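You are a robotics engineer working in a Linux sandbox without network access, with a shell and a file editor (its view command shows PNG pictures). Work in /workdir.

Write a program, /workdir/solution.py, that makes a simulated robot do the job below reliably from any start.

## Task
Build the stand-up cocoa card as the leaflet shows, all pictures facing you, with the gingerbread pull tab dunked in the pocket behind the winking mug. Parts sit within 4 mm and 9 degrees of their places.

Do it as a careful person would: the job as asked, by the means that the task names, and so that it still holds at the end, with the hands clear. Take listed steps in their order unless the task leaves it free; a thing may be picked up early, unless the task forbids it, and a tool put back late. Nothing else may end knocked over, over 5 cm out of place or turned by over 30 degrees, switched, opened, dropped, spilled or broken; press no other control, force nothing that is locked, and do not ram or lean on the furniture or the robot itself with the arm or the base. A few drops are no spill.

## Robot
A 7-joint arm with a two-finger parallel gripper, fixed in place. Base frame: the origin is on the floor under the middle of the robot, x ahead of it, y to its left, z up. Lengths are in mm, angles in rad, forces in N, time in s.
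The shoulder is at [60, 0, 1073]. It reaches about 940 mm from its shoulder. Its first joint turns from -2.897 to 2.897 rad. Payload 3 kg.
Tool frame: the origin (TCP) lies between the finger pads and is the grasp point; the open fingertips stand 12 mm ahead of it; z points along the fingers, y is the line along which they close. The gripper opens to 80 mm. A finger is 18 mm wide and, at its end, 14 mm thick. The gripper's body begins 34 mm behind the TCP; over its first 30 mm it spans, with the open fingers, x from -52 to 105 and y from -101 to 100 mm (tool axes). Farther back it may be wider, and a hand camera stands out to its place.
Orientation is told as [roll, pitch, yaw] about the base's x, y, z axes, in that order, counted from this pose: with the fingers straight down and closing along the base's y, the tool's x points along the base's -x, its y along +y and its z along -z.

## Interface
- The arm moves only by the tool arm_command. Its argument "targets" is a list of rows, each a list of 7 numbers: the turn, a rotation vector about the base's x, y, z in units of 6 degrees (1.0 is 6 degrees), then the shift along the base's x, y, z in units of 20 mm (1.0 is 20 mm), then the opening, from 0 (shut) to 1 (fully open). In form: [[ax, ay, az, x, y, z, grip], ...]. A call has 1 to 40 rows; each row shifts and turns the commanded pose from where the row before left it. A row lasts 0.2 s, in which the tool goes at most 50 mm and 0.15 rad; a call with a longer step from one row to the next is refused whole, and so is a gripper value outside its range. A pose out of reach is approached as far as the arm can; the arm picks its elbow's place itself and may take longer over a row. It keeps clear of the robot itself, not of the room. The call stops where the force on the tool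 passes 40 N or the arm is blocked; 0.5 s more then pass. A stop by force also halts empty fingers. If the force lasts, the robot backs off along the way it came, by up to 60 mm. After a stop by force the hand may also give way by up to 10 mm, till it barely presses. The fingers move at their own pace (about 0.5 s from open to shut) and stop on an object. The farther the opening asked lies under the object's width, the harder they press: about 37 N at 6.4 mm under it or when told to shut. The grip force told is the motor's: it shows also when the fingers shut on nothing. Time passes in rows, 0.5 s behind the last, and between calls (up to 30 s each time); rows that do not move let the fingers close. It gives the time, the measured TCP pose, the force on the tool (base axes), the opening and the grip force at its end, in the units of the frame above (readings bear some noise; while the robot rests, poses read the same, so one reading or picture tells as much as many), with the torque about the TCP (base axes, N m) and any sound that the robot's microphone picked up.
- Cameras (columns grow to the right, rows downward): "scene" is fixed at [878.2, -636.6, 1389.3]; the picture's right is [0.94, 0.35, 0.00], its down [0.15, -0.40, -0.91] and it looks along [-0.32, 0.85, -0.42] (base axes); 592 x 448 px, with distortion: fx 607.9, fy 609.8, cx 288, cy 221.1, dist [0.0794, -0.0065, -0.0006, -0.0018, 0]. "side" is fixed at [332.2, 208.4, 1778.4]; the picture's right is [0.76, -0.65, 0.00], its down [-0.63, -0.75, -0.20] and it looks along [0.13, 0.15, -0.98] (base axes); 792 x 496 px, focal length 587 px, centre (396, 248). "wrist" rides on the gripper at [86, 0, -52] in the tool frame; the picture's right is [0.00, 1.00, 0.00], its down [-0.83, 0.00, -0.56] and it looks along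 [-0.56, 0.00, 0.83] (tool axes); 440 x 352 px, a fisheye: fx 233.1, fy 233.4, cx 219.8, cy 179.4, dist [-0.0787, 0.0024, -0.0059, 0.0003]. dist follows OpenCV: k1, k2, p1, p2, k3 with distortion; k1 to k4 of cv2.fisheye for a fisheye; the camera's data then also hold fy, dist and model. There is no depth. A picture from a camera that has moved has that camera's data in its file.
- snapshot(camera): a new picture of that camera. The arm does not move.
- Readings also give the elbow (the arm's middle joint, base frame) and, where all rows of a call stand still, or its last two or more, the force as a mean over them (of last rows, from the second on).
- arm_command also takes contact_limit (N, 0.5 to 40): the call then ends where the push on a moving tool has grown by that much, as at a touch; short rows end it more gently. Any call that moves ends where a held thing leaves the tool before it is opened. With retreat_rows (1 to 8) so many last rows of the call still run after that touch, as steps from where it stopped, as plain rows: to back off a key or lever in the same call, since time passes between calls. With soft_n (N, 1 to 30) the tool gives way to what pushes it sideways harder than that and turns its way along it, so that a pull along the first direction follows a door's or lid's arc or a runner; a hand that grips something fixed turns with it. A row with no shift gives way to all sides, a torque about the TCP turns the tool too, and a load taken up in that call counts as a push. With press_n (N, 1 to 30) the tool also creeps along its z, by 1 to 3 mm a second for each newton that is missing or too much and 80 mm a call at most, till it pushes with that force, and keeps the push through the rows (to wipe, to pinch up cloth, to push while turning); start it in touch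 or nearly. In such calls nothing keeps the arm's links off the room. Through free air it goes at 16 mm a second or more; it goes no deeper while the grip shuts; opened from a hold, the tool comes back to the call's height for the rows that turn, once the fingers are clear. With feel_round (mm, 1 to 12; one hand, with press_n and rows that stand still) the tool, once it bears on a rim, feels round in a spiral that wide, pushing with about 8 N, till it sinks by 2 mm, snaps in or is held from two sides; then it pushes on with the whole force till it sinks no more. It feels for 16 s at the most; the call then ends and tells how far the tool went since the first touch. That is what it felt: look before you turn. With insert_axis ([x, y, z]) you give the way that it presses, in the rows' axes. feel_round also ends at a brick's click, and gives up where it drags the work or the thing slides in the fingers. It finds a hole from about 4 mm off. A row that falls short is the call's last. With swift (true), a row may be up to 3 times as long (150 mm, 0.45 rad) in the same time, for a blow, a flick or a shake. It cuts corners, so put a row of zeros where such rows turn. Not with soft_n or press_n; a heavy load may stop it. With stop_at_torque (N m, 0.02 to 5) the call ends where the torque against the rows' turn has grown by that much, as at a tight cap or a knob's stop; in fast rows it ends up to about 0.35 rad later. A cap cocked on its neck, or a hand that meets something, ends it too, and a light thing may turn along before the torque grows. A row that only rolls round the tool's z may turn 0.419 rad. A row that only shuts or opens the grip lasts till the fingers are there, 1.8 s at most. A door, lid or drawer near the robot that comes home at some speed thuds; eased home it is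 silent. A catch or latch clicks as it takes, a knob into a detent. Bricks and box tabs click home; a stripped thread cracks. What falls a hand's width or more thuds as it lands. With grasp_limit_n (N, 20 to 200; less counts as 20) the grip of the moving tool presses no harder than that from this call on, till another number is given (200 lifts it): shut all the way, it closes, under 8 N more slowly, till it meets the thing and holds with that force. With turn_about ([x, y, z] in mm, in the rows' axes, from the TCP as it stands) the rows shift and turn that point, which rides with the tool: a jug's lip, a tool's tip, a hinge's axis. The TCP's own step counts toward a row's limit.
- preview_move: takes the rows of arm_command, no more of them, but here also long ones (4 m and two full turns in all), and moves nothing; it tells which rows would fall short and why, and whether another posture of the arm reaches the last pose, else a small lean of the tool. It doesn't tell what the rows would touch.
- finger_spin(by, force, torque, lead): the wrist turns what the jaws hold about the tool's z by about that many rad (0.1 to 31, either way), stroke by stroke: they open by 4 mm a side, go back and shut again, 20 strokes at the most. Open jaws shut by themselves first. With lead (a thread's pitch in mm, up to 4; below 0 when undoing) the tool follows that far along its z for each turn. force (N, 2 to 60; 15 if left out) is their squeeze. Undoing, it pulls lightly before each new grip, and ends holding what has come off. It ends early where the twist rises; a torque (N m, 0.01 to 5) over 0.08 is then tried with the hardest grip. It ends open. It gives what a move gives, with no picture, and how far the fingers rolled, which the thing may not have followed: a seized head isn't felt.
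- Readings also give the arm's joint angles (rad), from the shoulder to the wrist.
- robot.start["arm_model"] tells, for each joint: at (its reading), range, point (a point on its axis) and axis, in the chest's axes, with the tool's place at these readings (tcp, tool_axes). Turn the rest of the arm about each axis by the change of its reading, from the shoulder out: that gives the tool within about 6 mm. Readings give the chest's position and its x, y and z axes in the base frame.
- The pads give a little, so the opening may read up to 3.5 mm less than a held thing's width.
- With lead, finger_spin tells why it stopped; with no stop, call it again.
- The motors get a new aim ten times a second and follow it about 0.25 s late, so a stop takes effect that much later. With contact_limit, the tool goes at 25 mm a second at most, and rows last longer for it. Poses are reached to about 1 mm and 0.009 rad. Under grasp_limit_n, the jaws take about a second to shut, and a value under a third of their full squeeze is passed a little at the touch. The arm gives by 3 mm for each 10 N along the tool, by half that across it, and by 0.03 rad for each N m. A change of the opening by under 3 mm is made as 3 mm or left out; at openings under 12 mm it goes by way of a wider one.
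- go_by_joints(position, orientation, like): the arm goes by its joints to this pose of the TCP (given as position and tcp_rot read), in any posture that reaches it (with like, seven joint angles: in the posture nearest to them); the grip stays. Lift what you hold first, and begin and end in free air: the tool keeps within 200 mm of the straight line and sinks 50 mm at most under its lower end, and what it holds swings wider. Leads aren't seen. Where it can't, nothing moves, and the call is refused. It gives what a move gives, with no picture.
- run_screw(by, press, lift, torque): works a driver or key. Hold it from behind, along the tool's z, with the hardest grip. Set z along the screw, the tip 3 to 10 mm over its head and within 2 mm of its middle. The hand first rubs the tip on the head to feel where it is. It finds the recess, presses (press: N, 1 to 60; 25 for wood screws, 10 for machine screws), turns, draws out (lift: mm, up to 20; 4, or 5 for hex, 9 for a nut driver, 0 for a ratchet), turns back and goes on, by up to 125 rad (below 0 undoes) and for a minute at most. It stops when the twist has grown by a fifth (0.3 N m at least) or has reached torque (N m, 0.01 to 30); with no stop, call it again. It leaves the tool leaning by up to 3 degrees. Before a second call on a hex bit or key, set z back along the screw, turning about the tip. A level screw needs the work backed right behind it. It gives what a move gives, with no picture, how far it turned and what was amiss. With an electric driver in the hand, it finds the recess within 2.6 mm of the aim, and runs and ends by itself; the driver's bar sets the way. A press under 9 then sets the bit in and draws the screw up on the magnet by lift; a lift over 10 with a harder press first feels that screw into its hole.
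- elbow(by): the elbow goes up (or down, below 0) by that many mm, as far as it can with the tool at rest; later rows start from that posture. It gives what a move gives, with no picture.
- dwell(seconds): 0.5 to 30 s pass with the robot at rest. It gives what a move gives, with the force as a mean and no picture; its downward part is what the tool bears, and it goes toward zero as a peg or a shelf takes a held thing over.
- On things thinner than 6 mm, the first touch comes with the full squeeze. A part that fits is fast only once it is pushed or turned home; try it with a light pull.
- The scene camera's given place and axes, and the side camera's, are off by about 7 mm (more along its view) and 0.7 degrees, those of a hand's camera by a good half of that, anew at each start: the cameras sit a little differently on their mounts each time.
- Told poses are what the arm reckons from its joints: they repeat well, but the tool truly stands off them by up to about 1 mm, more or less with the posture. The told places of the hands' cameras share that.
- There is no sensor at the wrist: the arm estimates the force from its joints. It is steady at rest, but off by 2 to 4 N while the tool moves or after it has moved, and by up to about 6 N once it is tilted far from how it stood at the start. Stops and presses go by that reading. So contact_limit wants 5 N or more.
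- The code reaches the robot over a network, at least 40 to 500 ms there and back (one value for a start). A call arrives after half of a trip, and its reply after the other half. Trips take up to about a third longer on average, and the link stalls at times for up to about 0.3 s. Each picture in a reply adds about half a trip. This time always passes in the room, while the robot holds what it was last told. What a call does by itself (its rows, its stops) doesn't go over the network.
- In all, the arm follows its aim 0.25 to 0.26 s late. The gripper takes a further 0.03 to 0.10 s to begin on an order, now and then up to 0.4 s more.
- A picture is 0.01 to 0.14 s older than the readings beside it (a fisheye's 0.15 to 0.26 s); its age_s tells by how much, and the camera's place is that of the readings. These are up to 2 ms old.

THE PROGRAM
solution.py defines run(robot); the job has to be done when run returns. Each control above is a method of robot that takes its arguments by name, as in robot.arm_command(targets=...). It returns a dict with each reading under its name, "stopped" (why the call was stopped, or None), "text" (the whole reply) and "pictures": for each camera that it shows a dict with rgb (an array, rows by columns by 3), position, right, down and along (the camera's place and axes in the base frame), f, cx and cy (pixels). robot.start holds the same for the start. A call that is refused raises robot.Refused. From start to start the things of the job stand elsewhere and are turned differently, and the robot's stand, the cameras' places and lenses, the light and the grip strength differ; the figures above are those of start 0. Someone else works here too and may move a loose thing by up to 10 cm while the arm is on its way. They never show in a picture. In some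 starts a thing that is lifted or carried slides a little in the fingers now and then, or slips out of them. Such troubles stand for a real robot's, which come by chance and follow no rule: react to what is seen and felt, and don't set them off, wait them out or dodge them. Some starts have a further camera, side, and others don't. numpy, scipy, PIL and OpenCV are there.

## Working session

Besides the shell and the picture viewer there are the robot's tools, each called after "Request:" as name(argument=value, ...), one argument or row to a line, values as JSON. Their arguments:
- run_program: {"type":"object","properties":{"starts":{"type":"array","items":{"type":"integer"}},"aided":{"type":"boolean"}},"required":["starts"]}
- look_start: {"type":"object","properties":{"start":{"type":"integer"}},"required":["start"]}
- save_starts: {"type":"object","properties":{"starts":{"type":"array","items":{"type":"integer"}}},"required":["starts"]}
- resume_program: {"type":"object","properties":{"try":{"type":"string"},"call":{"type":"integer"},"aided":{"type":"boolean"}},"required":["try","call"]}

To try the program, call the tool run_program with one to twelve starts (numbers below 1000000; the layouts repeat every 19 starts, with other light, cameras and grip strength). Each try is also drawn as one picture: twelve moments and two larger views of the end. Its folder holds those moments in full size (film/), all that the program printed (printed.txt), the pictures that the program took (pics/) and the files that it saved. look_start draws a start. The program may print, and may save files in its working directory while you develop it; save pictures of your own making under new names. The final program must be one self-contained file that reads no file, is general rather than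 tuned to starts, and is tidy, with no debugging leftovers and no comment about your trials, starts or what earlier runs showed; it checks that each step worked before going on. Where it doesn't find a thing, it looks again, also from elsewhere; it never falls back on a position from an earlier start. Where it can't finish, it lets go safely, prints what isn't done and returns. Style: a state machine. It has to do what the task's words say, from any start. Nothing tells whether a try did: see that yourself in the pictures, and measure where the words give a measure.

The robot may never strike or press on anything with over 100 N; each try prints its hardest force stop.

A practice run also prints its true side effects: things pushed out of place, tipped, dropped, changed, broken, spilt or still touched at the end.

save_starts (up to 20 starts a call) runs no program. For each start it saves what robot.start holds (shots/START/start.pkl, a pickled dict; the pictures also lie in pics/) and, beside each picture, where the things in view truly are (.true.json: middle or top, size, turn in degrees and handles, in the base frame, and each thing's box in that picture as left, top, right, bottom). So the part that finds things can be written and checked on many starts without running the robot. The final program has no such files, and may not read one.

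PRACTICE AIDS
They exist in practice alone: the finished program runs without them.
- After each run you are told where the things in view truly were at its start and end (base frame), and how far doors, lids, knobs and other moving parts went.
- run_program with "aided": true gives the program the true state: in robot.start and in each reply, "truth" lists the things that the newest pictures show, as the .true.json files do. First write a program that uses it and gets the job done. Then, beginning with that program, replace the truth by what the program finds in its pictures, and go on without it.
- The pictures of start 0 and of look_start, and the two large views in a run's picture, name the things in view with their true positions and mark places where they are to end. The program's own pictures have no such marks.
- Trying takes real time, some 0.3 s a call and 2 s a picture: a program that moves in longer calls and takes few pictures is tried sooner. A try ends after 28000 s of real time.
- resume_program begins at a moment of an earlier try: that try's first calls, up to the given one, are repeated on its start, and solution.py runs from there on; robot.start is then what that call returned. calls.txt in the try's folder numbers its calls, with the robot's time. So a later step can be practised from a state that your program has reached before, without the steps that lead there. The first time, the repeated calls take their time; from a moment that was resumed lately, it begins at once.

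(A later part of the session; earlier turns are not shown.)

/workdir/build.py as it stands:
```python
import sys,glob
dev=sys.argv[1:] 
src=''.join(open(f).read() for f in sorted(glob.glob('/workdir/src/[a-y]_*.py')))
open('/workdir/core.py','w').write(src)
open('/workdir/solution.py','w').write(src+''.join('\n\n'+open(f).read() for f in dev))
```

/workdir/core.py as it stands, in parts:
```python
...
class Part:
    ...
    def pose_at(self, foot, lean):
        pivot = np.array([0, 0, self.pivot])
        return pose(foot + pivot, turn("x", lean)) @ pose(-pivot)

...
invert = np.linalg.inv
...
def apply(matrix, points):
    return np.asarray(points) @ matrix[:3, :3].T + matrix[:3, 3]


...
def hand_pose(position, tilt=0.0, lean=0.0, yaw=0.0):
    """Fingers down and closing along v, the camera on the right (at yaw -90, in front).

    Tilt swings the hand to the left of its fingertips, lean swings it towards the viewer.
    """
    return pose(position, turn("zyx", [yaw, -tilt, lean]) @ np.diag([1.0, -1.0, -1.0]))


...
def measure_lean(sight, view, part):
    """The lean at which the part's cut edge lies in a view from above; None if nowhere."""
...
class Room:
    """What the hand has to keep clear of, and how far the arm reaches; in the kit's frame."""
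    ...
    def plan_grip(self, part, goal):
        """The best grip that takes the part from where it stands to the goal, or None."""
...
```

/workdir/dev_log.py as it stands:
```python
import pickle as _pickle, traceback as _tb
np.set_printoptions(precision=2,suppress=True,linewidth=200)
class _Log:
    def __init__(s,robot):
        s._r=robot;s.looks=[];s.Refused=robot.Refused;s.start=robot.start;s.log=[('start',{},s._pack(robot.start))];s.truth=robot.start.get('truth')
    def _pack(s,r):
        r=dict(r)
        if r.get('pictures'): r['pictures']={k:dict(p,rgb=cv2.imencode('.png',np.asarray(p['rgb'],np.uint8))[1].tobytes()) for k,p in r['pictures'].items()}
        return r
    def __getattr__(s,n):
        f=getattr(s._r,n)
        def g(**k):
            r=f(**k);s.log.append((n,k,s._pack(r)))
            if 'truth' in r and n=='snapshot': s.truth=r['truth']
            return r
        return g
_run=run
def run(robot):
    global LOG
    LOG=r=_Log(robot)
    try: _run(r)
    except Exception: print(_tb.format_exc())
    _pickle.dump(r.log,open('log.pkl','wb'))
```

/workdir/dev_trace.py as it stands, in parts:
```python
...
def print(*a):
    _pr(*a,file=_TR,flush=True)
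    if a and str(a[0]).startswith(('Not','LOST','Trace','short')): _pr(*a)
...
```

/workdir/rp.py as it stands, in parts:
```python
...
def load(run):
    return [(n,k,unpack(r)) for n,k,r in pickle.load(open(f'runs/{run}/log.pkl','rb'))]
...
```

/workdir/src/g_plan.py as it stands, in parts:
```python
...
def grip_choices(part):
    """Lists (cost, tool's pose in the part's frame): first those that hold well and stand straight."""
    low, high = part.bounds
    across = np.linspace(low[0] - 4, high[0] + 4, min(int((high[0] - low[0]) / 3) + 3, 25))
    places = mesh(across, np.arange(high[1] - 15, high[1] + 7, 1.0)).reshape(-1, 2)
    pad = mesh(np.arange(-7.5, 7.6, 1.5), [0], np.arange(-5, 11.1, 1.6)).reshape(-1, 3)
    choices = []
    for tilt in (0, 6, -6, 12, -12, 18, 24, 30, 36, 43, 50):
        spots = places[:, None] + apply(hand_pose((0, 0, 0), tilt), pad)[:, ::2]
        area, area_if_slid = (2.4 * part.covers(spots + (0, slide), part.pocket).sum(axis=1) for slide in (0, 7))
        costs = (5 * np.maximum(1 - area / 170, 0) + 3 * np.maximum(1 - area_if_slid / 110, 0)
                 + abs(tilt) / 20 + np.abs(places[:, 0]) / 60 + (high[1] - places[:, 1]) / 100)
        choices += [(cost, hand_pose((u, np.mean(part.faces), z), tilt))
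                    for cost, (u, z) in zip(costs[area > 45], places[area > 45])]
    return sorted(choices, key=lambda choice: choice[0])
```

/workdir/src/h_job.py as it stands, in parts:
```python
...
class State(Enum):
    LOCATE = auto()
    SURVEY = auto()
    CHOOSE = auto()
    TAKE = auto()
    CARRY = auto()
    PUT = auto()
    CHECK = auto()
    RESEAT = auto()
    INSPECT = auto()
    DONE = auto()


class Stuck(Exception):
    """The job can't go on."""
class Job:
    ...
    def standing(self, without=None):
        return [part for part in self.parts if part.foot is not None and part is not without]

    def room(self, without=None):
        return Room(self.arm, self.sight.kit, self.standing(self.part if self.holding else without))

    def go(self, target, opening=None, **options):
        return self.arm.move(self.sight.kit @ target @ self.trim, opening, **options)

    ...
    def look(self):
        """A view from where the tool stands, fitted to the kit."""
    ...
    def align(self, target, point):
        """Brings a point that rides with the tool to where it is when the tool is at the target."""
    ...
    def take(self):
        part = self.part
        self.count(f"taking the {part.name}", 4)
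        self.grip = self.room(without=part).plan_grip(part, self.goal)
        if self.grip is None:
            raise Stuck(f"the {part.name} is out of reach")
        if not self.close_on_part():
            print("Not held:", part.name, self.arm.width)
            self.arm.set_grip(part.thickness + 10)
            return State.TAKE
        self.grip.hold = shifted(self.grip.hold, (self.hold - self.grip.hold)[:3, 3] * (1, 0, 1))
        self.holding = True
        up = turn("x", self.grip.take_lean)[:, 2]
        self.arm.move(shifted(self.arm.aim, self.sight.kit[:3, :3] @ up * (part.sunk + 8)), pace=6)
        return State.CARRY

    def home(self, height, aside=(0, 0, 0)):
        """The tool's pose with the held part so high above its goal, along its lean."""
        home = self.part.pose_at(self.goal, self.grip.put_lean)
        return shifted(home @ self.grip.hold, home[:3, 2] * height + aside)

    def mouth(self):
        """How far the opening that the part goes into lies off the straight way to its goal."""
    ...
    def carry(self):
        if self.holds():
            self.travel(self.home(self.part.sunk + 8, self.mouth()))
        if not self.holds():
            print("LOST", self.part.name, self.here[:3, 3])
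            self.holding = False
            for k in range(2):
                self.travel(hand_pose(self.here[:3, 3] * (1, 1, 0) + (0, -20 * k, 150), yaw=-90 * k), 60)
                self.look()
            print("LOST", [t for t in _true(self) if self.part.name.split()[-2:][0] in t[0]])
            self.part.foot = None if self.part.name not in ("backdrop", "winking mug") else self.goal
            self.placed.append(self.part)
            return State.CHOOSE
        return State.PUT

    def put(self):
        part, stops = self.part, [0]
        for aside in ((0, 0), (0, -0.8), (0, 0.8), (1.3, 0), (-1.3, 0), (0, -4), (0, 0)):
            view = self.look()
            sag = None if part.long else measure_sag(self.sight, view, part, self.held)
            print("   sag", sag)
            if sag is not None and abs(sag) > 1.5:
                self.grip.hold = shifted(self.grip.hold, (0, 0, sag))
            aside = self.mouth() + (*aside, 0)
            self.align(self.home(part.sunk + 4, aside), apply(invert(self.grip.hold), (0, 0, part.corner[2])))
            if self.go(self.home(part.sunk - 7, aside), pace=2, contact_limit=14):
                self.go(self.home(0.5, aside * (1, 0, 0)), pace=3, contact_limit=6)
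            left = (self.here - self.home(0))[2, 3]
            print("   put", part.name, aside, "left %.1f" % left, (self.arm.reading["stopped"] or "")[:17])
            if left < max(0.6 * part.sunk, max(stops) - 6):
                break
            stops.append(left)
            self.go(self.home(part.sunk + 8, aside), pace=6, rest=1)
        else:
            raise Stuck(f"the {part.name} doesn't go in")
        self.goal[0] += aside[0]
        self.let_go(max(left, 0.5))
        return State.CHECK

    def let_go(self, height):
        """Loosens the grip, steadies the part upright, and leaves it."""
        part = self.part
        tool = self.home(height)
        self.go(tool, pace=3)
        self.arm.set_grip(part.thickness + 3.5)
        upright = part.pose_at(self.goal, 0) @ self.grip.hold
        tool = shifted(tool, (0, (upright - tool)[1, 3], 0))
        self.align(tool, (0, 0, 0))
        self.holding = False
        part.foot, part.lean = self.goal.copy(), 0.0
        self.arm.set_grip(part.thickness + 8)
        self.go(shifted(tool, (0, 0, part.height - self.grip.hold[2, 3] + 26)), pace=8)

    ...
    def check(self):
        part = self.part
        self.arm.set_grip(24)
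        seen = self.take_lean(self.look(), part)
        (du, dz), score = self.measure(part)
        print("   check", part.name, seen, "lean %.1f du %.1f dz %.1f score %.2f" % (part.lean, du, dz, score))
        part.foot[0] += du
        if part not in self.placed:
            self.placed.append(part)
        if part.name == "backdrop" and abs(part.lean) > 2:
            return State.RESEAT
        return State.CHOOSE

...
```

```bash
cd /workdir && cat lg.py ov2.py rp.py; ls runs runs/011_start13 runs/013*; ls runs/011_start13/pics | wc -l; tail -60 runs/011_start13/trace.txt
```

```text
import sys
from rp import *
L=load(sys.argv[1]);a=int(sys.argv[2]);b=int(sys.argv[3]) if len(sys.argv)>3 else len(L)
kit,mount,me,looks=pickle.load(open(f'runs/{sys.argv[1]}/cal.pkl','rb'))
for i in range(a,min(b,len(L))):
    n,k,r=L[i]
    _,kit,drift,me,name,hold=[l for l in looks if l[0]<=i][-1]
    if n=='snapshot': print(i,'snap',name);continue
    T=np.array(k.get('targets',[[0]*7]))
    tool=invert(kit)@pose(r['position'],Rotation.from_euler('xyz',r['tcp_rot']).as_matrix()@np.diag([-1,1,-1.]))@nudge(drift)
    s=''
    if hold is not False:
        p=[p for p in leaflet_parts() if p.name==name][0];P=tool@invert(hold)
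        s='tab %s rot %s'%(np.round(apply(P,(0,0,p.corner[2]))-p.place,1),np.round(Rotation.from_matrix(P[:3,:3]).as_rotvec(degrees=True),1))
    print(i,'r%d'%len(T),'g%.0f'%(T[-1,6]*80),'d',np.round(T[:,3:6].sum(0)*20@kit[:3,:3],1),s or np.round(tool[:3,3],1),'F',np.round(np.array(r['contact_force'])@kit[:3,:3],1),'w',r['width'],(r['stopped'] or '')[8:17])
from ov import *
def looks_of(run):
    kit,mount,me,looks=pickle.load(open(f'runs/{run}/cal.pkl','rb'));return {l[0]:l for l in looks}
def fitted(run,L,i):
    S=sight_of(run);l=looks_of(run)[i];v=view_of(L,i);v.kit=S.kit=l[1];v.drift=l[2];S.mount_error=l[3];return S,v,l
def show(run,idx,box=(190,140,250,260),f=5,n=4):
    L=load(run);ims=[]
    for i in idx:
        S,v,l=fitted(run,L,i);T=()
        if l[5] is not False:
            p=[p for p in leaflet_parts() if p.name==l[4]][0];T=apply(invert(l[5]),np.vstack([p.rim()[::2]+(0,p.sheet,0),p.corner+[[0,-1,0],[0,1,0]]]))
        ims.append(draw(S,v,T,S.base[0],box,f))
    return grid(ims,n)
if __name__=='__main__':
    save('v/a.png',show(sys.argv[1],eval(sys.argv[2]),*map(eval,sys.argv[3:])))
from core import *
import pickle,time
from lib import save,grid,K
np.set_printoptions(precision=2,suppress=True,linewidth=200)
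def unpack(r):
    r=dict(r)
    if r.get('pictures'): r['pictures']={k:dict(p,rgb=cv2.imdecode(np.frombuffer(p['rgb'],np.uint8),1)) for k,p in r['pictures'].items()}
    return r
def load(run):
    return [(n,k,unpack(r)) for n,k,r in pickle.load(open(f'runs/{run}/log.pkl','rb'))]
def survey(run):
    L=load(run);st=L[0][2]
    class Rb: start=st
    arm=Arm(Rb);vs=[];w=80
    for n,k,r in L[1:]:
        if n=='snapshot': vs.append(View(r['pictures']['wrist'],w))
        elif 'width' in r: w=r['width']
    views=[View(p,80) for p in st['pictures'].values()]
    S=Sight(invert(arm.pose)@View(st['pictures']['wrist']).told)
    S.kit,sc=search_board(views,[v.told for v in views],(400,0),900,np.arange(700,801,20),[-45],10)
    S.find_fingers(vs[:3])
    S.kit,sc2=search_board(vs[:3],[v.told@nudge(S.mount_error) for v in vs],S.kit[:2,3],60,S.kit[2,3]+np.arange(-60,61,5),[-45],4)
    S.fit(vs[:3],(6,4,3,2),True);S.fit(vs,(4,3,2),True)
    return S,vs
if __name__=='__main__':
    D={}
    for s in (3,9,11,13,16,2):
        t=time.time();D[s]=survey(f'007_start{s}');print(time.time()-t)
        print(np.array([v.drift for v in D[s][1]]).T)
    pickle.dump(D,open('sv.pkl','wb'))
runs:
002_start6
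003_start0
004_start0
005_start0
006_start0
007_start11
007_start13
007_start16
007_start2
007_start3
007_start9
008_start11
008_start9
009_start11
009_start9
010_start11
010_start13
010_start16
010_start9
011_start11
011_start13
012_start13
013_start13

runs/011_start13:
cal.pkl
calls.txt
film
film.png
log.pkl
pics
printed.txt
solution.py
trace.txt

runs/013_start13:
cal.pkl
calls.txt
film
film.png
log.pkl
pics
printed.txt
solution.py
trace.txt
170
  #362 t504 [0.79 0.91] [ 54.   18.9 157.1] stand true-est [ 0.9  3.9 -0.1] yaw 0 tilt 4
  #365 t510 [0.81 0.95] [ 54.2   3.4 158.6] stand true-est [-0.8 -0.6  0. ] yaw 0 tilt 4
   check pull tab True lean -4.8 du -0.1 dz 0.7 score 0.89
  #368 t515 0.8417338709677419 [289.1 -82.6 106. ] stand true-est [ 1.5  0.6 -0.6] yaw 0 tilt 0
TOOK speech bubble [ 0.   0.  67.2] tilt 0 0.0 0.0 lean 0.0 w 2.0 20.1
  #377 t527 [0.81 0.98] [ 96.6  18.  132.5] HELD true-est [ 2.5  0.3 -0.9] yaw 0 tilt 0
   sag 1.6308099627494812
   put speech bubble [0. 0. 0.] left -0.1 
  #387 t540 [0.83 0.98] [ 96.8  16.  138.1] stand true-est [ 2.1 -0.6 -0.6] yaw 0 tilt 0
  #390 t544 [0.85 0.96] [ 95.4   0.7 143.9] stand true-est [ 0.8 -1.6 -0.6] yaw 0 tilt 0
   check speech bubble True lean 0.3 du 0.5 dz -0.1 score 0.90
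  #394 t551 0.7717190388170055 [-260.7   36.4  128.4] stand true-est [ 2.5 -1.9 -0.3] yaw 0 tilt 6
Not seen: backdrop
TOOK backdrop [ 0.6  0.  88.3] tilt 0 0.0 0.0 lean 3.6 w 2.0 19.5
  #404 t564 [0.83 0.79] [  1.2  43.3 153.9] HELD true-est [ 2.6 -0.2 -1. ] yaw 0 tilt 0
   sag None
   put backdrop [0. 0. 0.] left 0.6 
  #415 t577 [0.79 0.84] [  0.9  43.2 160.1] stand true-est [ 2.   0.1 -0.3] yaw 0 tilt 0
  #418 t582 [0.81 0.95] [ -1.   23.8 158.5] stand true-est [ 0.5 -1.2 -0.3] yaw 0 tilt 0
   check backdrop True lean 0.3 du -0.0 dz 0.4 score 0.78
  #421 t588 0.8100102145045965 [251.    6.   65.2] stand true-est [ 0.9  0.6 -0.3] yaw 0 tilt 0
TOOK banner [-0.   0.  17.3] tilt 0 0.0 0.0 lean 0.0 w 6.5 20.3
  #430 t602 [0.8  0.81] [-51.6  42.2 164.3] HELD true-est [ 1.5  0.4 -0.4] yaw 0 tilt 0
   sag None
   put banner [ 0.   -0.46  0.  ] left 12.9 stopped in row 3:
  #435 t608 [0.8  0.81] [-52.1  41.6 161.3] HELD true-est [ 1.4  0.2 -0.4] yaw 0 tilt 0
   sag None
   put banner [ 0.   -1.26  0.  ] left 13.2 stopped in row 3:
  #441 t614 [0.79 0.87] [-51.6  41.6 163. ] HELD true-est [ 1.7 -0.3 -0.1] yaw 0 tilt 0
   sag None
   put banner [0.   0.34 0.  ] left 12.8 stopped in row 3:
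  #446 t620 [0.81 0.84] [-51.9  42.8 163.1] HELD true-est [ 1.6 -0.6 -0.2] yaw 0 tilt 0
   sag None
   put banner [ 1.3  -0.46  0.  ] left 13.3 stopped in row 3:
  #451 t625 [0.8  0.85] [-51.2  41.7 162.3] HELD true-est [2.  0.2 0.6] yaw 0 tilt 0
   sag None
   put banner [-1.3  -0.46  0.  ] left 12.7 stopped in row 3:
  #459 t634 [0.78 0.88] [-53.1  42.2 164. ] HELD true-est [ 1.2 -0.3 -0.1] yaw 0 tilt 1
   sag None
   put banner [ 0.   -4.46  0.  ] left 13.9 stopped in row 3:
  #465 t640 [0.79 0.79] [-52.4  37.3 160.9] HELD true-est [ 2.1 -0.4 -0. ] yaw 0 tilt 0
   sag None
   put banner [ 0.   -0.46  0.  ] left 18.0 stopped in row 6:
Not done: the banner doesn't go in
END gingerbread man  [-72.1 -38.2  24. ] 0.0 0 [ 5. 44.]
END tree biscuit cut [ -2.1 -38.9  27. ] 0.0 0 [ 5. 49.]
END gingerbread girl [ 67.9 -38.2  26. ] 0.0 0 [ 5. 47.]
END candy cane cutou [ 96.2 -11.3  47. ] 0.0 0 [18. 76.]
END snowflake cup cu [-48.8 -13.4  44. ] 0.0 6 [19. 69.]
END marshmallow cup  [ 19.1 -13.4  44. ] 0.0 5 [19. 70.]
END candy cane cutou [-99.7 -17.7  51. ] 0.0 13 [22. 79.]
END cream topped mug [-84.1  17.7  65. ] 0.0 6 [33. 98.]
END dotted mug cutou [-15.6  15.6  61. ] 0.0 0 [33. 89.]
END winking mug cuto [52.3 19.8 61. ] 0.0 3 [32. 90.]
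END speech bubble cu [97.6 15.6 72. ] 0.0 0 [ 33. 112.]
END gingerbread pull [56.6 22.6 88. ] 0.0 4 [ 48. 128.]
END snowflake backdr [-0.  46.7 83. ] 0.0 6 [ 33. 134.]
END folded greeting  [-52.3  -7.1  38. ] 0.0 180 [28. 48.]
END green project bo [  0.  -39.6  14. ] 0.0 0 [-11.  40.]
END stepped card bas [ 0.  0. 21.] 0.0 0 [ 0. 42.]
```

View /workdir/start0/pics/000_scene.png

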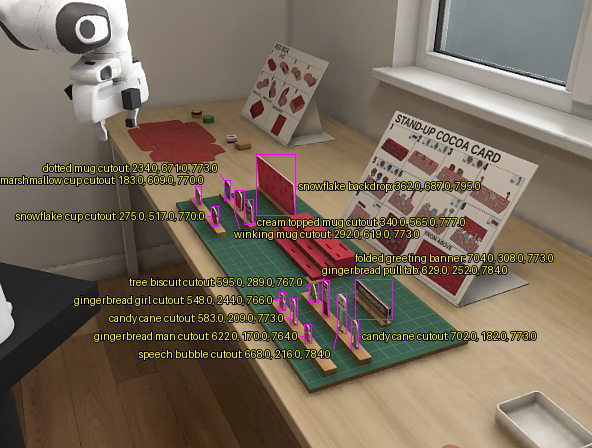

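```bash
cd /workdir && python3 - <<'E'
import re
p='src/h_job.py';s=open(p).read()
s=s.replace('''    def room(self, without=None):
        return Room(self.arm, self.sight.kit, self.standing(self.part if self.holding else without))
''','''    def room(self, *without):
        without += (self.part,) * self.holding
        return Room(self.arm, self.sight.kit, [part for part in self.standing() if part not in without])
''')
s=s.replace('''        self.grip = self.room(without=part).plan_grip(part, self.goal)
        if self.grip is None:''','''        self.grip = self.room(part, part.rides and self.named["backdrop"]).plan_grip(part, self.goal)
        if self.grip is None:''')
s=s.replace('self.room(without=part).plan_grip','self.room(part).plan_grip')
s=s.replace('''        return State.PUT

    def put(self):''','''        return State.HANG if self.part.rides else State.PUT

    @property
    def left(self):
        """How far the held part still has to go down."""
        return (self.here - self.home(0))[2, 3]

    def hang(self):
        """Hooks the banner's longer front over the backdrop, lets that lean on it, and lowers it."""
        part, backdrop = self.part, self.named["backdrop"]
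        for ahead in (2.7, 4.2, 1.5):
            view = self.look()
            print("   backdrop", backdrop.lean, measure_lean(self.sight, view, backdrop))
            before, against = self.mouth() - (0, ahead, 0), self.mouth() + (0, 4, 0)
            self.align(self.home(part.sunk + 4, before), apply(invert(self.grip.hold), (0, 0, 0)))
            self.go(self.home(6, before), pace=2, contact_limit=6)
            touch = self.left
            self.look()
            self.go(self.home(touch + 2.5, before), pace=2, rest=1)
            self.go(self.home(touch + 2.5, against), pace=2, rest=1)
            self.look()
            self.go(self.home(-1, against), pace=2, contact_limit=7)
            print("   hang", before, "touch %.1f left %.1f" % (touch, self.left), (self.arm.reading["stopped"] or "")[:17])
            self.look()
            if self.left < min(touch - 3, 8):
                break
            self.go(self.home(part.sunk + 8, before), pace=4, rest=1)
        else:
            raise Stuck("the banner doesn't go over the backdrop")
        self.go(self.home(self.left + 0.5), pace=2)
        self.let_go(self.left)
        return State.CHECK

    def put(self):''')
s=s.replace("    PUT = auto()\n","    PUT = auto()\n    HANG = auto()\n")
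s=s.replace('''        upright = part.pose_at(self.goal, 0) @ self.grip.hold
''','''        lean = 4.0 if part.name == "backdrop" and self.named["banner"] not in self.placed else 0.0
        upright = part.pose_at(self.goal, lean) @ self.grip.hold
''').replace("part.foot, part.lean = self.goal.copy(), 0.0","part.foot, part.lean = self.goal.copy(), lean")
s=s.replace('''        if part.name == "backdrop" and abs(part.lean) > 2:''','''        if part.name == "backdrop" and part.lean < 3:''')
open(p,'w').write(s)
E
cat > dev_ins.py <<'E'
def _exp():
    def choose(self):
        w=[n for n in ('backdrop','banner') if self.named[n] not in self.placed]
        if not w: return State.INSPECT
        self.part=self.named[w[0]];self.goal=np.array(self.part.place,float);return State.TAKE
    Job.choose=choose
_exp()
E
python3 build.py dev_trace.py dev_log.py dev_ins.py; cat shots/0/*/*scene*.true.json 2>/dev/null | python3 -c "
import json,sys
d=json.load(sys.stdin)
for t in (d if isinstance(d,list) else d.get('things',d)):
    print(t)
" | cut -c1-260 | head -20; ls shots | head -30
```

```text
{'name': 'gingerbread man cutout', 'centre': [622.0, 170.0, 764.0], 'size': [21.0, 2.0, 39.0], 'yaw': -45.0, 'tilt': 0, 'foot_top_z': [744.0, 784.0], 'box': [304, 324, 311, 343]}
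{'name': 'tree biscuit cutout', 'centre': [595.0, 289.0, 767.0], 'size': [28.0, 2.0, 44.0], 'yaw': -45.0, 'tilt': 0, 'foot_top_z': [744.0, 789.0], 'box': [309, 283, 318, 302]}
{'name': 'gingerbread girl cutout', 'centre': [548.0, 244.0, 766.0], 'size': [22.0, 2.0, 42.0], 'yaw': -45.0, 'tilt': 0, 'foot_top_z': [744.0, 787.0], 'box': [279, 292, 285, 310]}
{'name': 'candy cane cutout', 'centre': [702.0, 182.0, 773.0], 'size': [23.0, 2.0, 58.0], 'yaw': -45.0, 'tilt': 0, 'foot_top_z': [744.0, 802.0], 'box': [351, 319, 358, 349]}
{'name': 'snowflake cup cutout', 'centre': [275.0, 517.0, 770.0], 'size': [43.0, 2.0, 50.0], 'yaw': -45.0, 'tilt': 0, 'foot_top_z': [744.0, 795.0], 'box': [211, 206, 218, 226]}
{'name': 'marshmallow cup cutout', 'centre': [183.0, 609.0, 770.0], 'size': [45.0, 2.0, 51.0], 'yaw': -45.0, 'tilt': 0, 'foot_top_z': [744.0, 795.0], 'box': [195, 186, 201, 205]}
{'name': 'candy cane cutout', 'centre': [583.0, 209.0, 773.0], 'size': [23.0, 2.0, 58.0], 'yaw': -45.0, 'tilt': 0, 'foot_top_z': [744.0, 802.0], 'box': [290, 298, 297, 325]}
{'name': 'cream topped mug cutout', 'centre': [340.0, 565.0, 777.0], 'size': [48.0, 2.0, 65.0], 'yaw': -45.0, 'tilt': 0, 'foot_top_z': [744.0, 810.0], 'box': [244, 199, 253, 224]}
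{'name': 'dotted mug cutout', 'centre': [234.0, 671.0, 773.0], 'size': [47.0, 2.0, 56.0], 'yaw': -45.0, 'tilt': 0, 'foot_top_z': [744.0, 801.0], 'box': [224, 180, 230, 200]}
{'name': 'winking mug cutout', 'centre': [292.0, 619.0, 773.0], 'size': [50.0, 9.0, 58.0], 'yaw': -45.0, 'tilt': 3, 'foot_top_z': [744.0, 802.0], 'box': [234, 190, 244, 211]}
{'name': 'speech bubble cutout', 'centre': [668.0, 216.0, 784.0], 'size': [30.0, 2.0, 80.0], 'yaw': -45.0, 'tilt': 0, 'foot_top_z': [744.0, 824.0], 'box': [337, 293, 346, 333]}
{'name': 'gingerbread pull tab', 'centre': [629.0, 252.0, 784.0], 'size': [17.0, 2.0, 80.0], 'yaw': -45.0, 'tilt': 3, 'foot_top_z': [744.0, 824.0], 'box': [322, 280, 329, 317]}
{'name': 'snowflake backdrop', 'centre': [362.0, 687.0, 795.0], 'size': [229.0, 2.0, 102.0], 'yaw': -45.0, 'tilt': 4, 'foot_top_z': [745.0, 846.0], 'box': [256, 154, 295, 215]}
{'name': 'folded greeting banner', 'centre': [704.0, 308.0, 773.0], 'size': [110.0, 7.0, 20.0], 'yaw': -45.0, 'tilt': 0, 'foot_top_z': [763.0, 783.0], 'box': [355, 279, 392, 319]}
0
1
10
11
12
13
14
15
16
17
18
2
3
4
5
6
7
8
9
```

Request:
run_program(
  starts=[13,9,11],
  aided=true,
)

```text
start 13: the program ran to its end; ended at 164 s after 117 calls; force stops 0; side effects: none; picture: runs/014_start13/film.png
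truly, at the start (base frame, mm): gingerbread man cutout middle [693.0, -42.0, 764.0], turned -45.0 degrees; tree biscuit cutout middle [666.0, 77.0, 767.0], turned -45.0 degrees; gingerbread girl cutout middle [619.0, 32.0, 766.0], turned -45.0 degrees; candy cane cutout middle [772.0, -30.0, 773.0], turned -45.0 degrees; snowflake cup cutout middle [346.0, 304.0, 770.0], turned -45.0 degrees; marshmallow cup cutout middle [254.0, 396.0, 770.0], turned -45.0 degrees; candy cane cutout middle [654.0, -3.0, 773.0], turned -45.0 degrees; cream topped mug cutout middle [411.0, 352.0, 777.0], turned -45.0 degrees; dotted mug cutout middle [305.0, 459.0, 773.0], turned -45.0 degrees; winking mug cutout middle [362.0, 407.0, 773.0], turned -45.0 degrees; speech bubble cutout middle [739.0, 4.0, 784.0], turned -45.0 degrees; gingerbread pull tab middle [700.0, 40.0, 784.0], turned -45.0 degrees; snowflake backdrop middle [433.0, 475.0, 795.0], turned -45.0 degrees; folded greeting banner middle [774.0, 95.0, 773.0], turned -45.0 degrees; stepped card base middle [594.0, 269.0, 762.0], turned -45.0 degrees; green project board middle [566.0, 240.0, 755.0], turned -45.0 degrees
truly, at the end (base frame, mm): gingerbread man cutout middle [693.0, -42.0, 764.0], turned -45.0 degrees; tree biscuit cutout middle [666.0, 77.0, 767.0], turned -45.0 degrees; gingerbread girl cutout middle [619.0, 32.0, 766.0], turned -45.0 degrees; candy cane cutout middle [772.0, -30.0, 773.0], turned -45.0 degrees; snowflake cup cutout middle [346.0, 304.0, 770.0], turned -45.0 degrees; marshmallow cup cutout middle [254.0, 396.0, 770.0], turned -45.0 degrees; candy cane cutout middle [654.0, -3.0, 773.0], turned -45.0 degrees; cream topped mug cutout middle [411.0, 352.0, 777.0], turned -45.0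 degrees; dotted mug cutout middle [305.0, 459.0, 773.0], turned -45.0 degrees; winking mug cutout middle [362.0, 407.0, 773.0], turned -45.0 degrees; speech bubble cutout middle [739.0, 4.0, 784.0], turned -45.0 degrees; gingerbread pull tab middle [699.0, 39.0, 784.0], turned -45.0 degrees; snowflake backdrop middle [624.0, 299.0, 824.0], turned -45.0 degrees; folded greeting banner middle [588.0, 335.0, 867.0], turned -45.0 degrees; green project board middle [566.0, 240.0, 755.0], turned -45.0 degrees; stepped card base middle [594.0, 269.0, 762.0], turned -45.0 degrees
Not seen: backdrop

start 9: the program ran to its end; ended at 170 s after 99 calls; force stops 0; side effects: none; picture: runs/014_start9/film.png
truly, at the start (base frame, mm): gingerbread man cutout middle [658.0, 205.0, 764.0], turned -45.0 degrees; tree biscuit cutout middle [630.0, 324.0, 767.0], turned -45.0 degrees; gingerbread girl cutout middle [583.0, 279.0, 766.0], turned -45.0 degrees; candy cane cutout middle [737.0, 218.0, 773.0], turned -45.0 degrees; snowflake cup cutout middle [311.0, 552.0, 770.0], turned -45.0 degrees; marshmallow cup cutout middle [219.0, 644.0, 770.0], turned -45.0 degrees; candy cane cutout middle [618.0, 244.0, 773.0], turned -45.0 degrees; cream topped mug cutout middle [376.0, 600.0, 777.0], turned -45.0 degrees; dotted mug cutout middle [270.0, 706.0, 773.0], turned -45.0 degrees; winking mug cutout middle [327.0, 655.0, 773.0], turned -45.0 degrees; speech bubble cutout middle [704.0, 251.0, 784.0], turned -45.0 degrees; gingerbread pull tab middle [665.0, 287.0, 784.0], turned -45.0 degrees; snowflake backdrop middle [397.0, 723.0, 795.0], turned -45.0 degrees; folded greeting banner middle [739.0, 343.0, 773.0], turned -45.0 degrees
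truly, at the end (base frame, mm): gingerbread man cutout middle [657.0, 205.0, 764.0], turned -45.0 degrees; tree biscuit cutout middle [630.0, 324.0, 767.0], turned -45.0 degrees; gingerbread girl cutout middle [583.0, 279.0, 766.0], turned -45.0 degrees; candy cane cutout middle [737.0, 217.0, 773.0], turned -45.0 degrees; snowflake cup cutout middle [311.0, 552.0, 770.0], turned -45.0 degrees; marshmallow cup cutout middle [219.0, 644.0, 770.0], turned -45.0 degrees; candy cane cutout middle [618.0, 244.0, 773.0], turned -45.0 degrees; cream topped mug cutout middle [376.0, 600.0, 777.0], turned -45.0 degrees; dotted mug cutout middle [269.0, 706.0, 773.0], turned -45.0 degrees; winking mug cutout middle [327.0, 655.0, 773.0], turned -45.0 degrees; speech bubble cutout middle [703.0, 251.0, 784.0], turned -45.0 degrees; gingerbread pull tab middle [664.0, 286.0, 784.0], turned -45.0 degrees; snowflake backdrop middle [588.0, 545.0, 824.0], turned -45.0 degrees; folded greeting banner middle [552.0, 581.0, 867.0], turned -45.0 degrees; green project board middle [530.0, 488.0, 755.0], turned -45.0 degrees; stepped card base middle [559.0, 516.0, 762.0], turned -45.0 degrees

start 11: the program ran to its end; ended at 137 s after 98 calls; force stops 0; side effects: none; picture: runs/014_start11/film.png
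truly, at the start (base frame, mm): gingerbread man cutout middle [658.0, -7.0, 764.0], turned -45.0 degrees; tree biscuit cutout middle [630.0, 112.0, 767.0], turned -45.0 degrees; gingerbread girl cutout middle [583.0, 67.0, 766.0], turned -45.0 degrees; candy cane cutout middle [737.0, 5.0, 773.0], turned -45.0 degrees; snowflake cup cutout middle [311.0, 340.0, 770.0], turned -45.0 degrees; marshmallow cup cutout middle [219.0, 432.0, 770.0], turned -45.0 degrees; candy cane cutout middle [618.0, 32.0, 773.0], turned -45.0 degrees; cream topped mug cutout middle [376.0, 388.0, 777.0], turned -45.0 degrees; dotted mug cutout middle [270.0, 494.0, 773.0], turned -45.0 degrees; winking mug cutout middle [327.0, 443.0, 773.0], turned -45.0 degrees; speech bubble cutout middle [704.0, 39.0, 784.0], turned -45.0 degrees; gingerbread pull tab middle [665.0, 75.0, 784.0], turned -45.0 degrees; snowflake backdrop middle [397.0, 511.0, 795.0], turned -45.0 degrees; folded greeting banner middle [739.0, 131.0, 773.0], turned -45.0 degrees; stepped card base middle [559.0, 304.0, 762.0], turned -45.0 degrees; green project board middle [530.0, 276.0, 755.0], turned -45.0 degrees
truly, at the end (base frame, mm): gingerbread man cutout middle [658.0, -7.0, 764.0], turned -45.0 degrees; tree biscuit cutout middle [630.0, 112.0, 767.0], turned -45.0 degrees; gingerbread girl cutout middle [583.0, 67.0, 766.0], turned -45.0 degrees; candy cane cutout middle [737.0, 5.0, 773.0], turned -45.0 degrees; snowflake cup cutout middle [311.0, 340.0, 770.0], turned -45.0 degrees; marshmallow cup cutout middle [219.0, 432.0, 770.0], turned -45.0 degrees; candy cane cutout middle [618.0, 32.0, 773.0], turned -45.0 degrees; cream topped mug cutout middle [376.0, 388.0, 777.0], turned -45.0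 degrees; dotted mug cutout middle [270.0, 494.0, 773.0], turned -45.0 degrees; winking mug cutout middle [327.0, 443.0, 773.0], turned -45.0 degrees; speech bubble cutout middle [704.0, 39.0, 784.0], turned -45.0 degrees; gingerbread pull tab middle [664.0, 74.0, 784.0], turned -45.0 degrees; snowflake backdrop middle [589.0, 334.0, 824.0], turned -45.0 degrees; folded greeting banner middle [553.0, 369.0, 867.0], turned -45.0 degrees; green project board middle [530.0, 276.0, 755.0], turned -45.0 degrees; stepped card base middle [558.0, 304.0, 762.0], turned -45.0 degrees
```

```bash
cd /workdir && for s in 13 9 11; do echo == $s; grep -v '^END' runs/014_start$s/trace.txt | tail -n +14; grep -E '^END (snowflake b|folded)' runs/014_start$s/trace.txt; done
```

```text
== 13
Not seen: backdrop
TOOK backdrop [ 0.4  0.  88.7] tilt 0 0.0 0.0 lean 3.8 w 2.0 19.7
  #45 t68 [0.78 0.78] [  1.4  41.3 148.5] HELD true-est [ 2.  -0.1 -0.2] yaw 0 tilt 0
   sag None
   put backdrop [0. 0. 0.] left 0.8 
  #56 t81 [0.79 0.76] [  0.4  36.4 160. ] stand true-est [ 1.4 -1.3 -0.2] yaw 0 tilt 6
  #59 t86 [0.78 0.81] [ -0.1  22.1 157.9] stand true-est [ 0.1 -1.  -0.1] yaw 0 tilt 6
   check backdrop True lean 5.9 du -0.6 dz 0.3 score 0.94
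  #62 t98 0.8626506024096385 [197.7   4.7  64.8] stand true-est [ 1.4 -0.1 -0.3] yaw 0 tilt 0
TOOK banner [-53.8   0.   12.7] tilt 6 0.0 0.0 lean 0.0 w 7.1 19.6
  #72 t112 [0.8  0.82] [-104.1   30.4  155. ] HELD true-est [ 1.8  0.  -0.7] yaw 0 tilt 0
   backdrop 5.855975926591448 1.397946933022066
  #75 t114 [0.81 0.79] [-105.5   30.7  146.9] HELD true-est [ 0.7 -0.2 -0.5] yaw 0 tilt 0
  #78 t118 [0.79 0.78] [-107.5   37.9  148.6] HELD true-est [ 1.9 -0.2 -0.3] yaw 0 tilt 1
   hang [  0.   -12.51  -0.  ] touch 18.7 left 18.6 stopped in row 4:
  #80 t119 [0.78 0.79] [-107.5   38.4  146.7] HELD true-est [ 1.3  0.  -0.3] yaw 0 tilt 1
  #82 t121 [0.79 0.84] [-107.3   31.7  153.5] HELD true-est [ 1.7  0.5 -0.2] yaw 0 tilt 0
   backdrop 5.855975926591448 9.0
  #85 t124 [0.81 0.86] [-106.1   28.8  147. ] HELD true-est [ 1.3 -0.3 -0.6] yaw 0 tilt 0
  #88 t127 [0.79 0.83] [-105.7   36.7  148.8] HELD true-est [ 1.8 -0.  -0.8] yaw 0 tilt 0
   hang [  0.   -14.01  -0.  ] touch 18.7 left 18.7 stopped in row 5:
  #90 t129 [0.78 0.84] [-105.4   38.1  146.8] HELD true-est [1.4 0.3 0.1] yaw 0 tilt 0
  #92 t131 [0.8  0.85] [-106.6   27.5  153.7] HELD true-est [ 1.7  0.1 -0.4] yaw 0 tilt 0
   backdrop 5.855975926591448 5.523454222170329
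  #95 t135 [0.81 0.84] [-106.4   32.7  141.2] HELD true-est [ 1.6 -0.4  0. ] yaw 0 tilt 1
  #98 t138 [0.79 0.81] [-104.3   37.8  143.6] HELD true-est [ 1.3 -0.2  0.5] yaw 0 tilt 0
   hang [  0.   -11.31  -0.  ] touch 12.8 left 0.1 
  #100 t140 [0.81 0.83] [-105.    38.2  128.3] HELD true-est [ 1.8 -0.6 -0.1] yaw 0 tilt 0
  #108 t150 [0.75 0.84] [-106.1   42.2  163.1] stand true-est [2.4 0.7 0.2] yaw 0 tilt 0
  #111 t155 [0.77 0.86] [-52.3  25.4 190.1] stand true-est [ 1.7 -0.8  0.2] yaw 0 tilt 0
   check banner True lean 0.0 du 1.6 dz 0.9 score 0.96
  #114 t160 [0.8  0.79] [-15.2  36.  161. ] stand true-est [0.5 0.6 0.2] yaw 0 tilt 0
   final lean 0.9420519873615341
END snowflake backdr [-0.  42.4 83. ] 0.0 0 [ 32. 134.]
END folded greeting  [-50.9  42.4 126. ] 0.0 0 [116. 136.]
== 9
TOOK backdrop [ 0.2  0.  88.9] tilt 0 1.5 0.0 lean 3.0 w 1.8 29.9
  #47 t82 [0.81 0.59] [ -0.3  43.1 147.9] HELD true-est [ 1.7  0.1 -0.1] yaw 0 tilt 0
   sag None
   put backdrop [0. 0. 0.] left 0.2 
  #57 t96 [0.79 0.66] [  0.1  36.5 160.7] stand true-est [ 0.8 -0.7  0. ] yaw 0 tilt 6
  #60 t102 [0.74 0.79] [ -1.   24.5 157.1] stand true-est [ 0.6 -0.6  0.1] yaw 0 tilt 6
   check backdrop True lean 5.9 du 0.6 dz 1.1 score 0.95
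  #63 t114 0.849936948297604 [194.8   7.8  64.4] stand true-est [ 0.7  1.  -0.1] yaw 0 tilt 0
TOOK banner [-54.1   0.   12.8] tilt 6 0.0 0.0 lean 0.0 w 7.0 26.9
  #73 t130 [0.79 0.66] [-106.3   33.7  154.5] HELD true-est [ 1.  -0.2 -0.8] yaw 0 tilt 0
   backdrop 5.851615861298965 8.521355443998925
  #77 t135 [0.8  0.67] [-106.3   31.2  147. ] HELD true-est [ 0.9 -0.4 -0.3] yaw 0 tilt 0
  #80 t139 [0.79 0.65] [-105.3   34.5  149.2] HELD true-est [ 0.7 -0.1 -0.7] yaw 0 tilt 0
   hang [  0.   -12.51  -0.  ] touch 18.7 left 0.4 
  #82 t142 [0.81 0.59] [-105.8   35.7  128.9] HELD true-est [ 1.6 -0.2 -0.4] yaw 0 tilt 0
  #90 t154 [0.8  0.68] [-106.    42.3  163. ] stand true-est [ 1.9 -0.4  0.4] yaw 0 tilt 2
  #93 t159 [0.76 0.86] [-53.   25.4 190.5] stand true-est [ 1.4 -1.9  0.4] yaw 0 tilt 2
   check banner False lean 0.0 du 14.0 dz -1.5 score 0.92
  #96 t165 [0.81 0.65] [-13.7  35.3 161.9] stand true-est [-12.1  -0.2   0.4] yaw 0 tilt 2
   final lean 2.5837386434535006
END snowflake backdr [-0. 41. 83.] 0.0 2 [ 33. 134.]
END folded greeting  [-50.9  41.  126. ] 0.0 2 [116. 136.]
== 11
TOOK backdrop [ 0.6  0.  89.1] tilt 0 0.0 0.0 lean 4.1 w 1.9 21.8
  #46 t65 [0.78 0.8 ] [  0.4  43.2 149.3] HELD true-est [ 0.5 -0.8 -0.8] yaw 0 tilt 0
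   sag None
   put backdrop [0. 0. 0.] left 0.5 
  #58 t78 [0.78 0.74] [ -0.1  36.2 159.8] stand true-est [ 0.4 -3.2 -0.5] yaw 0 tilt 6
  #61 t83 [0.78 0.84] [ -1.2  26.1 157.8] stand true-est [-0.3 -1.5 -0.4] yaw 0 tilt 6
   check backdrop True lean 5.9 du 0.3 dz 0.3 score 0.96
  #64 t94 0.8434163701067615 [195.4   6.5  64.4] stand true-est [ 0.5 -1.2 -0.6] yaw 0 tilt 0
TOOK banner [-53.7   0.   12.9] tilt 6 0.0 0.0 lean 0.0 w 7.1 21.9
  #73 t106 [0.8  0.82] [-107.6   32.1  154.9] HELD true-est [ 0.5  0.1 -1.5] yaw 0 tilt 1
   backdrop 5.920609606211304 7.448579373500575
  #76 t109 [0.78 0.84] [-106.    31.   141.5] HELD true-est [ 0.6 -0.4 -0.3] yaw 0 tilt 0
  #79 t112 [0.79 0.78] [-103.5   36.4  143.8] HELD true-est [ 0.9 -0.2  0. ] yaw 0 tilt 0
   hang [  0.   -12.62  -0.  ] touch 13.2 left 0.2 stopped in row 9:
  #81 t115 [0.8  0.77] [-103.8   37.2  128.6] HELD true-est [ 0.6 -0.3 -0.7] yaw 0 tilt 0
  #89 t124 [0.78 0.77] [-105.7   42.5  161.4] stand true-est [ 2.6 -1.7 -0.1] yaw 0 tilt 0
  #92 t128 [0.76 0.89] [-53.4  26.4 190.7] stand true-est [ 1.3 -1.6 -0.1] yaw 0 tilt 0
   check banner True lean 0.0 du 6.5 dz 0.5 score 0.85
  #95 t133 [0.79 0.76] [-13.8  33.7 161.9] stand true-est [-4.2 -1.7 -0.1] yaw 0 tilt 0
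   final lean 0.36227579401394294
END snowflake backdr [ 0.7 43.1 83. ] 0.0 0 [ 32. 134.]
END folded greeting  [-49.5  42.4 126. ] 0.0 0 [116. 136.]
```

```bash
cd /workdir && python3 - <<'E'
p='src/g_plan.py';s=open(p).read()
s=s.replace('''        choices += [(cost, hand_pose((u, np.mean(part.faces), z), tilt))
                    for cost, (u, z) in zip(costs[area > 45], places[area > 45])]''','''        tips = places[:, 1] + apply(hand_pose((0, 0, 0), tilt), [(-9, 0, 12), (9, 0, 12)])[:, 2].min()
        fit = (area > 45) & (tips > 5)
        choices += [(cost, hand_pose((u, np.mean(part.faces), z), tilt))
                    for cost, (u, z) in zip(costs[fit], places[fit])]''')
open(p,'w').write(s)
p='src/h_job.py';s=open(p).read()
s=s.replace("for ahead in (2.7, 4.2, 1.5):","for ahead in (1.0, 2.5, 1.5):")
s=s.replace("self.mouth() + (0, 4, 0)","self.mouth() + (0, 4.5, 0)")
s=s.replace('''            view = self.look()
            print("   backdrop", backdrop.lean, measure_lean(self.sight, view, backdrop))
''','''            self.look()
''')
s=s.replace('''            touch = self.left
            self.look()
''','''            touch = self.left
''').replace('''pace=2, rest=1)
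            self.look()
            self.go(self.home(-1''','''pace=2, rest=1)
            self.go(self.home(-1''')
s=s.replace('''        part, stops = self.part, [0]
''','''        part, stops, gripped = self.part, [0], self.grip.hold[2, 3]
''')
s=s.replace('''self.go(self.home(0.5, aside * (1, 0, 0)), pace=3, contact_limit=6)''','''deepest = min(gripped - self.grip.hold[2, 3], 0) - 2
                self.go(self.home(deepest, aside * (1, 0, 0)), pace=3, contact_limit=6)''')
s=s.replace("self.let_go(max(left, 0.5))","self.let_go(left + 0.3)")
s=s.replace('''        if part.name == "backdrop" and part.lean < 3:''','''        if part.long:
            part.foot[0] -= du
        if part.name == "backdrop" and part.lean < 3:''')
open(p,'w').write(s)
E
python3 build.py dev_trace.py dev_log.py
```

```text
(no output)
```

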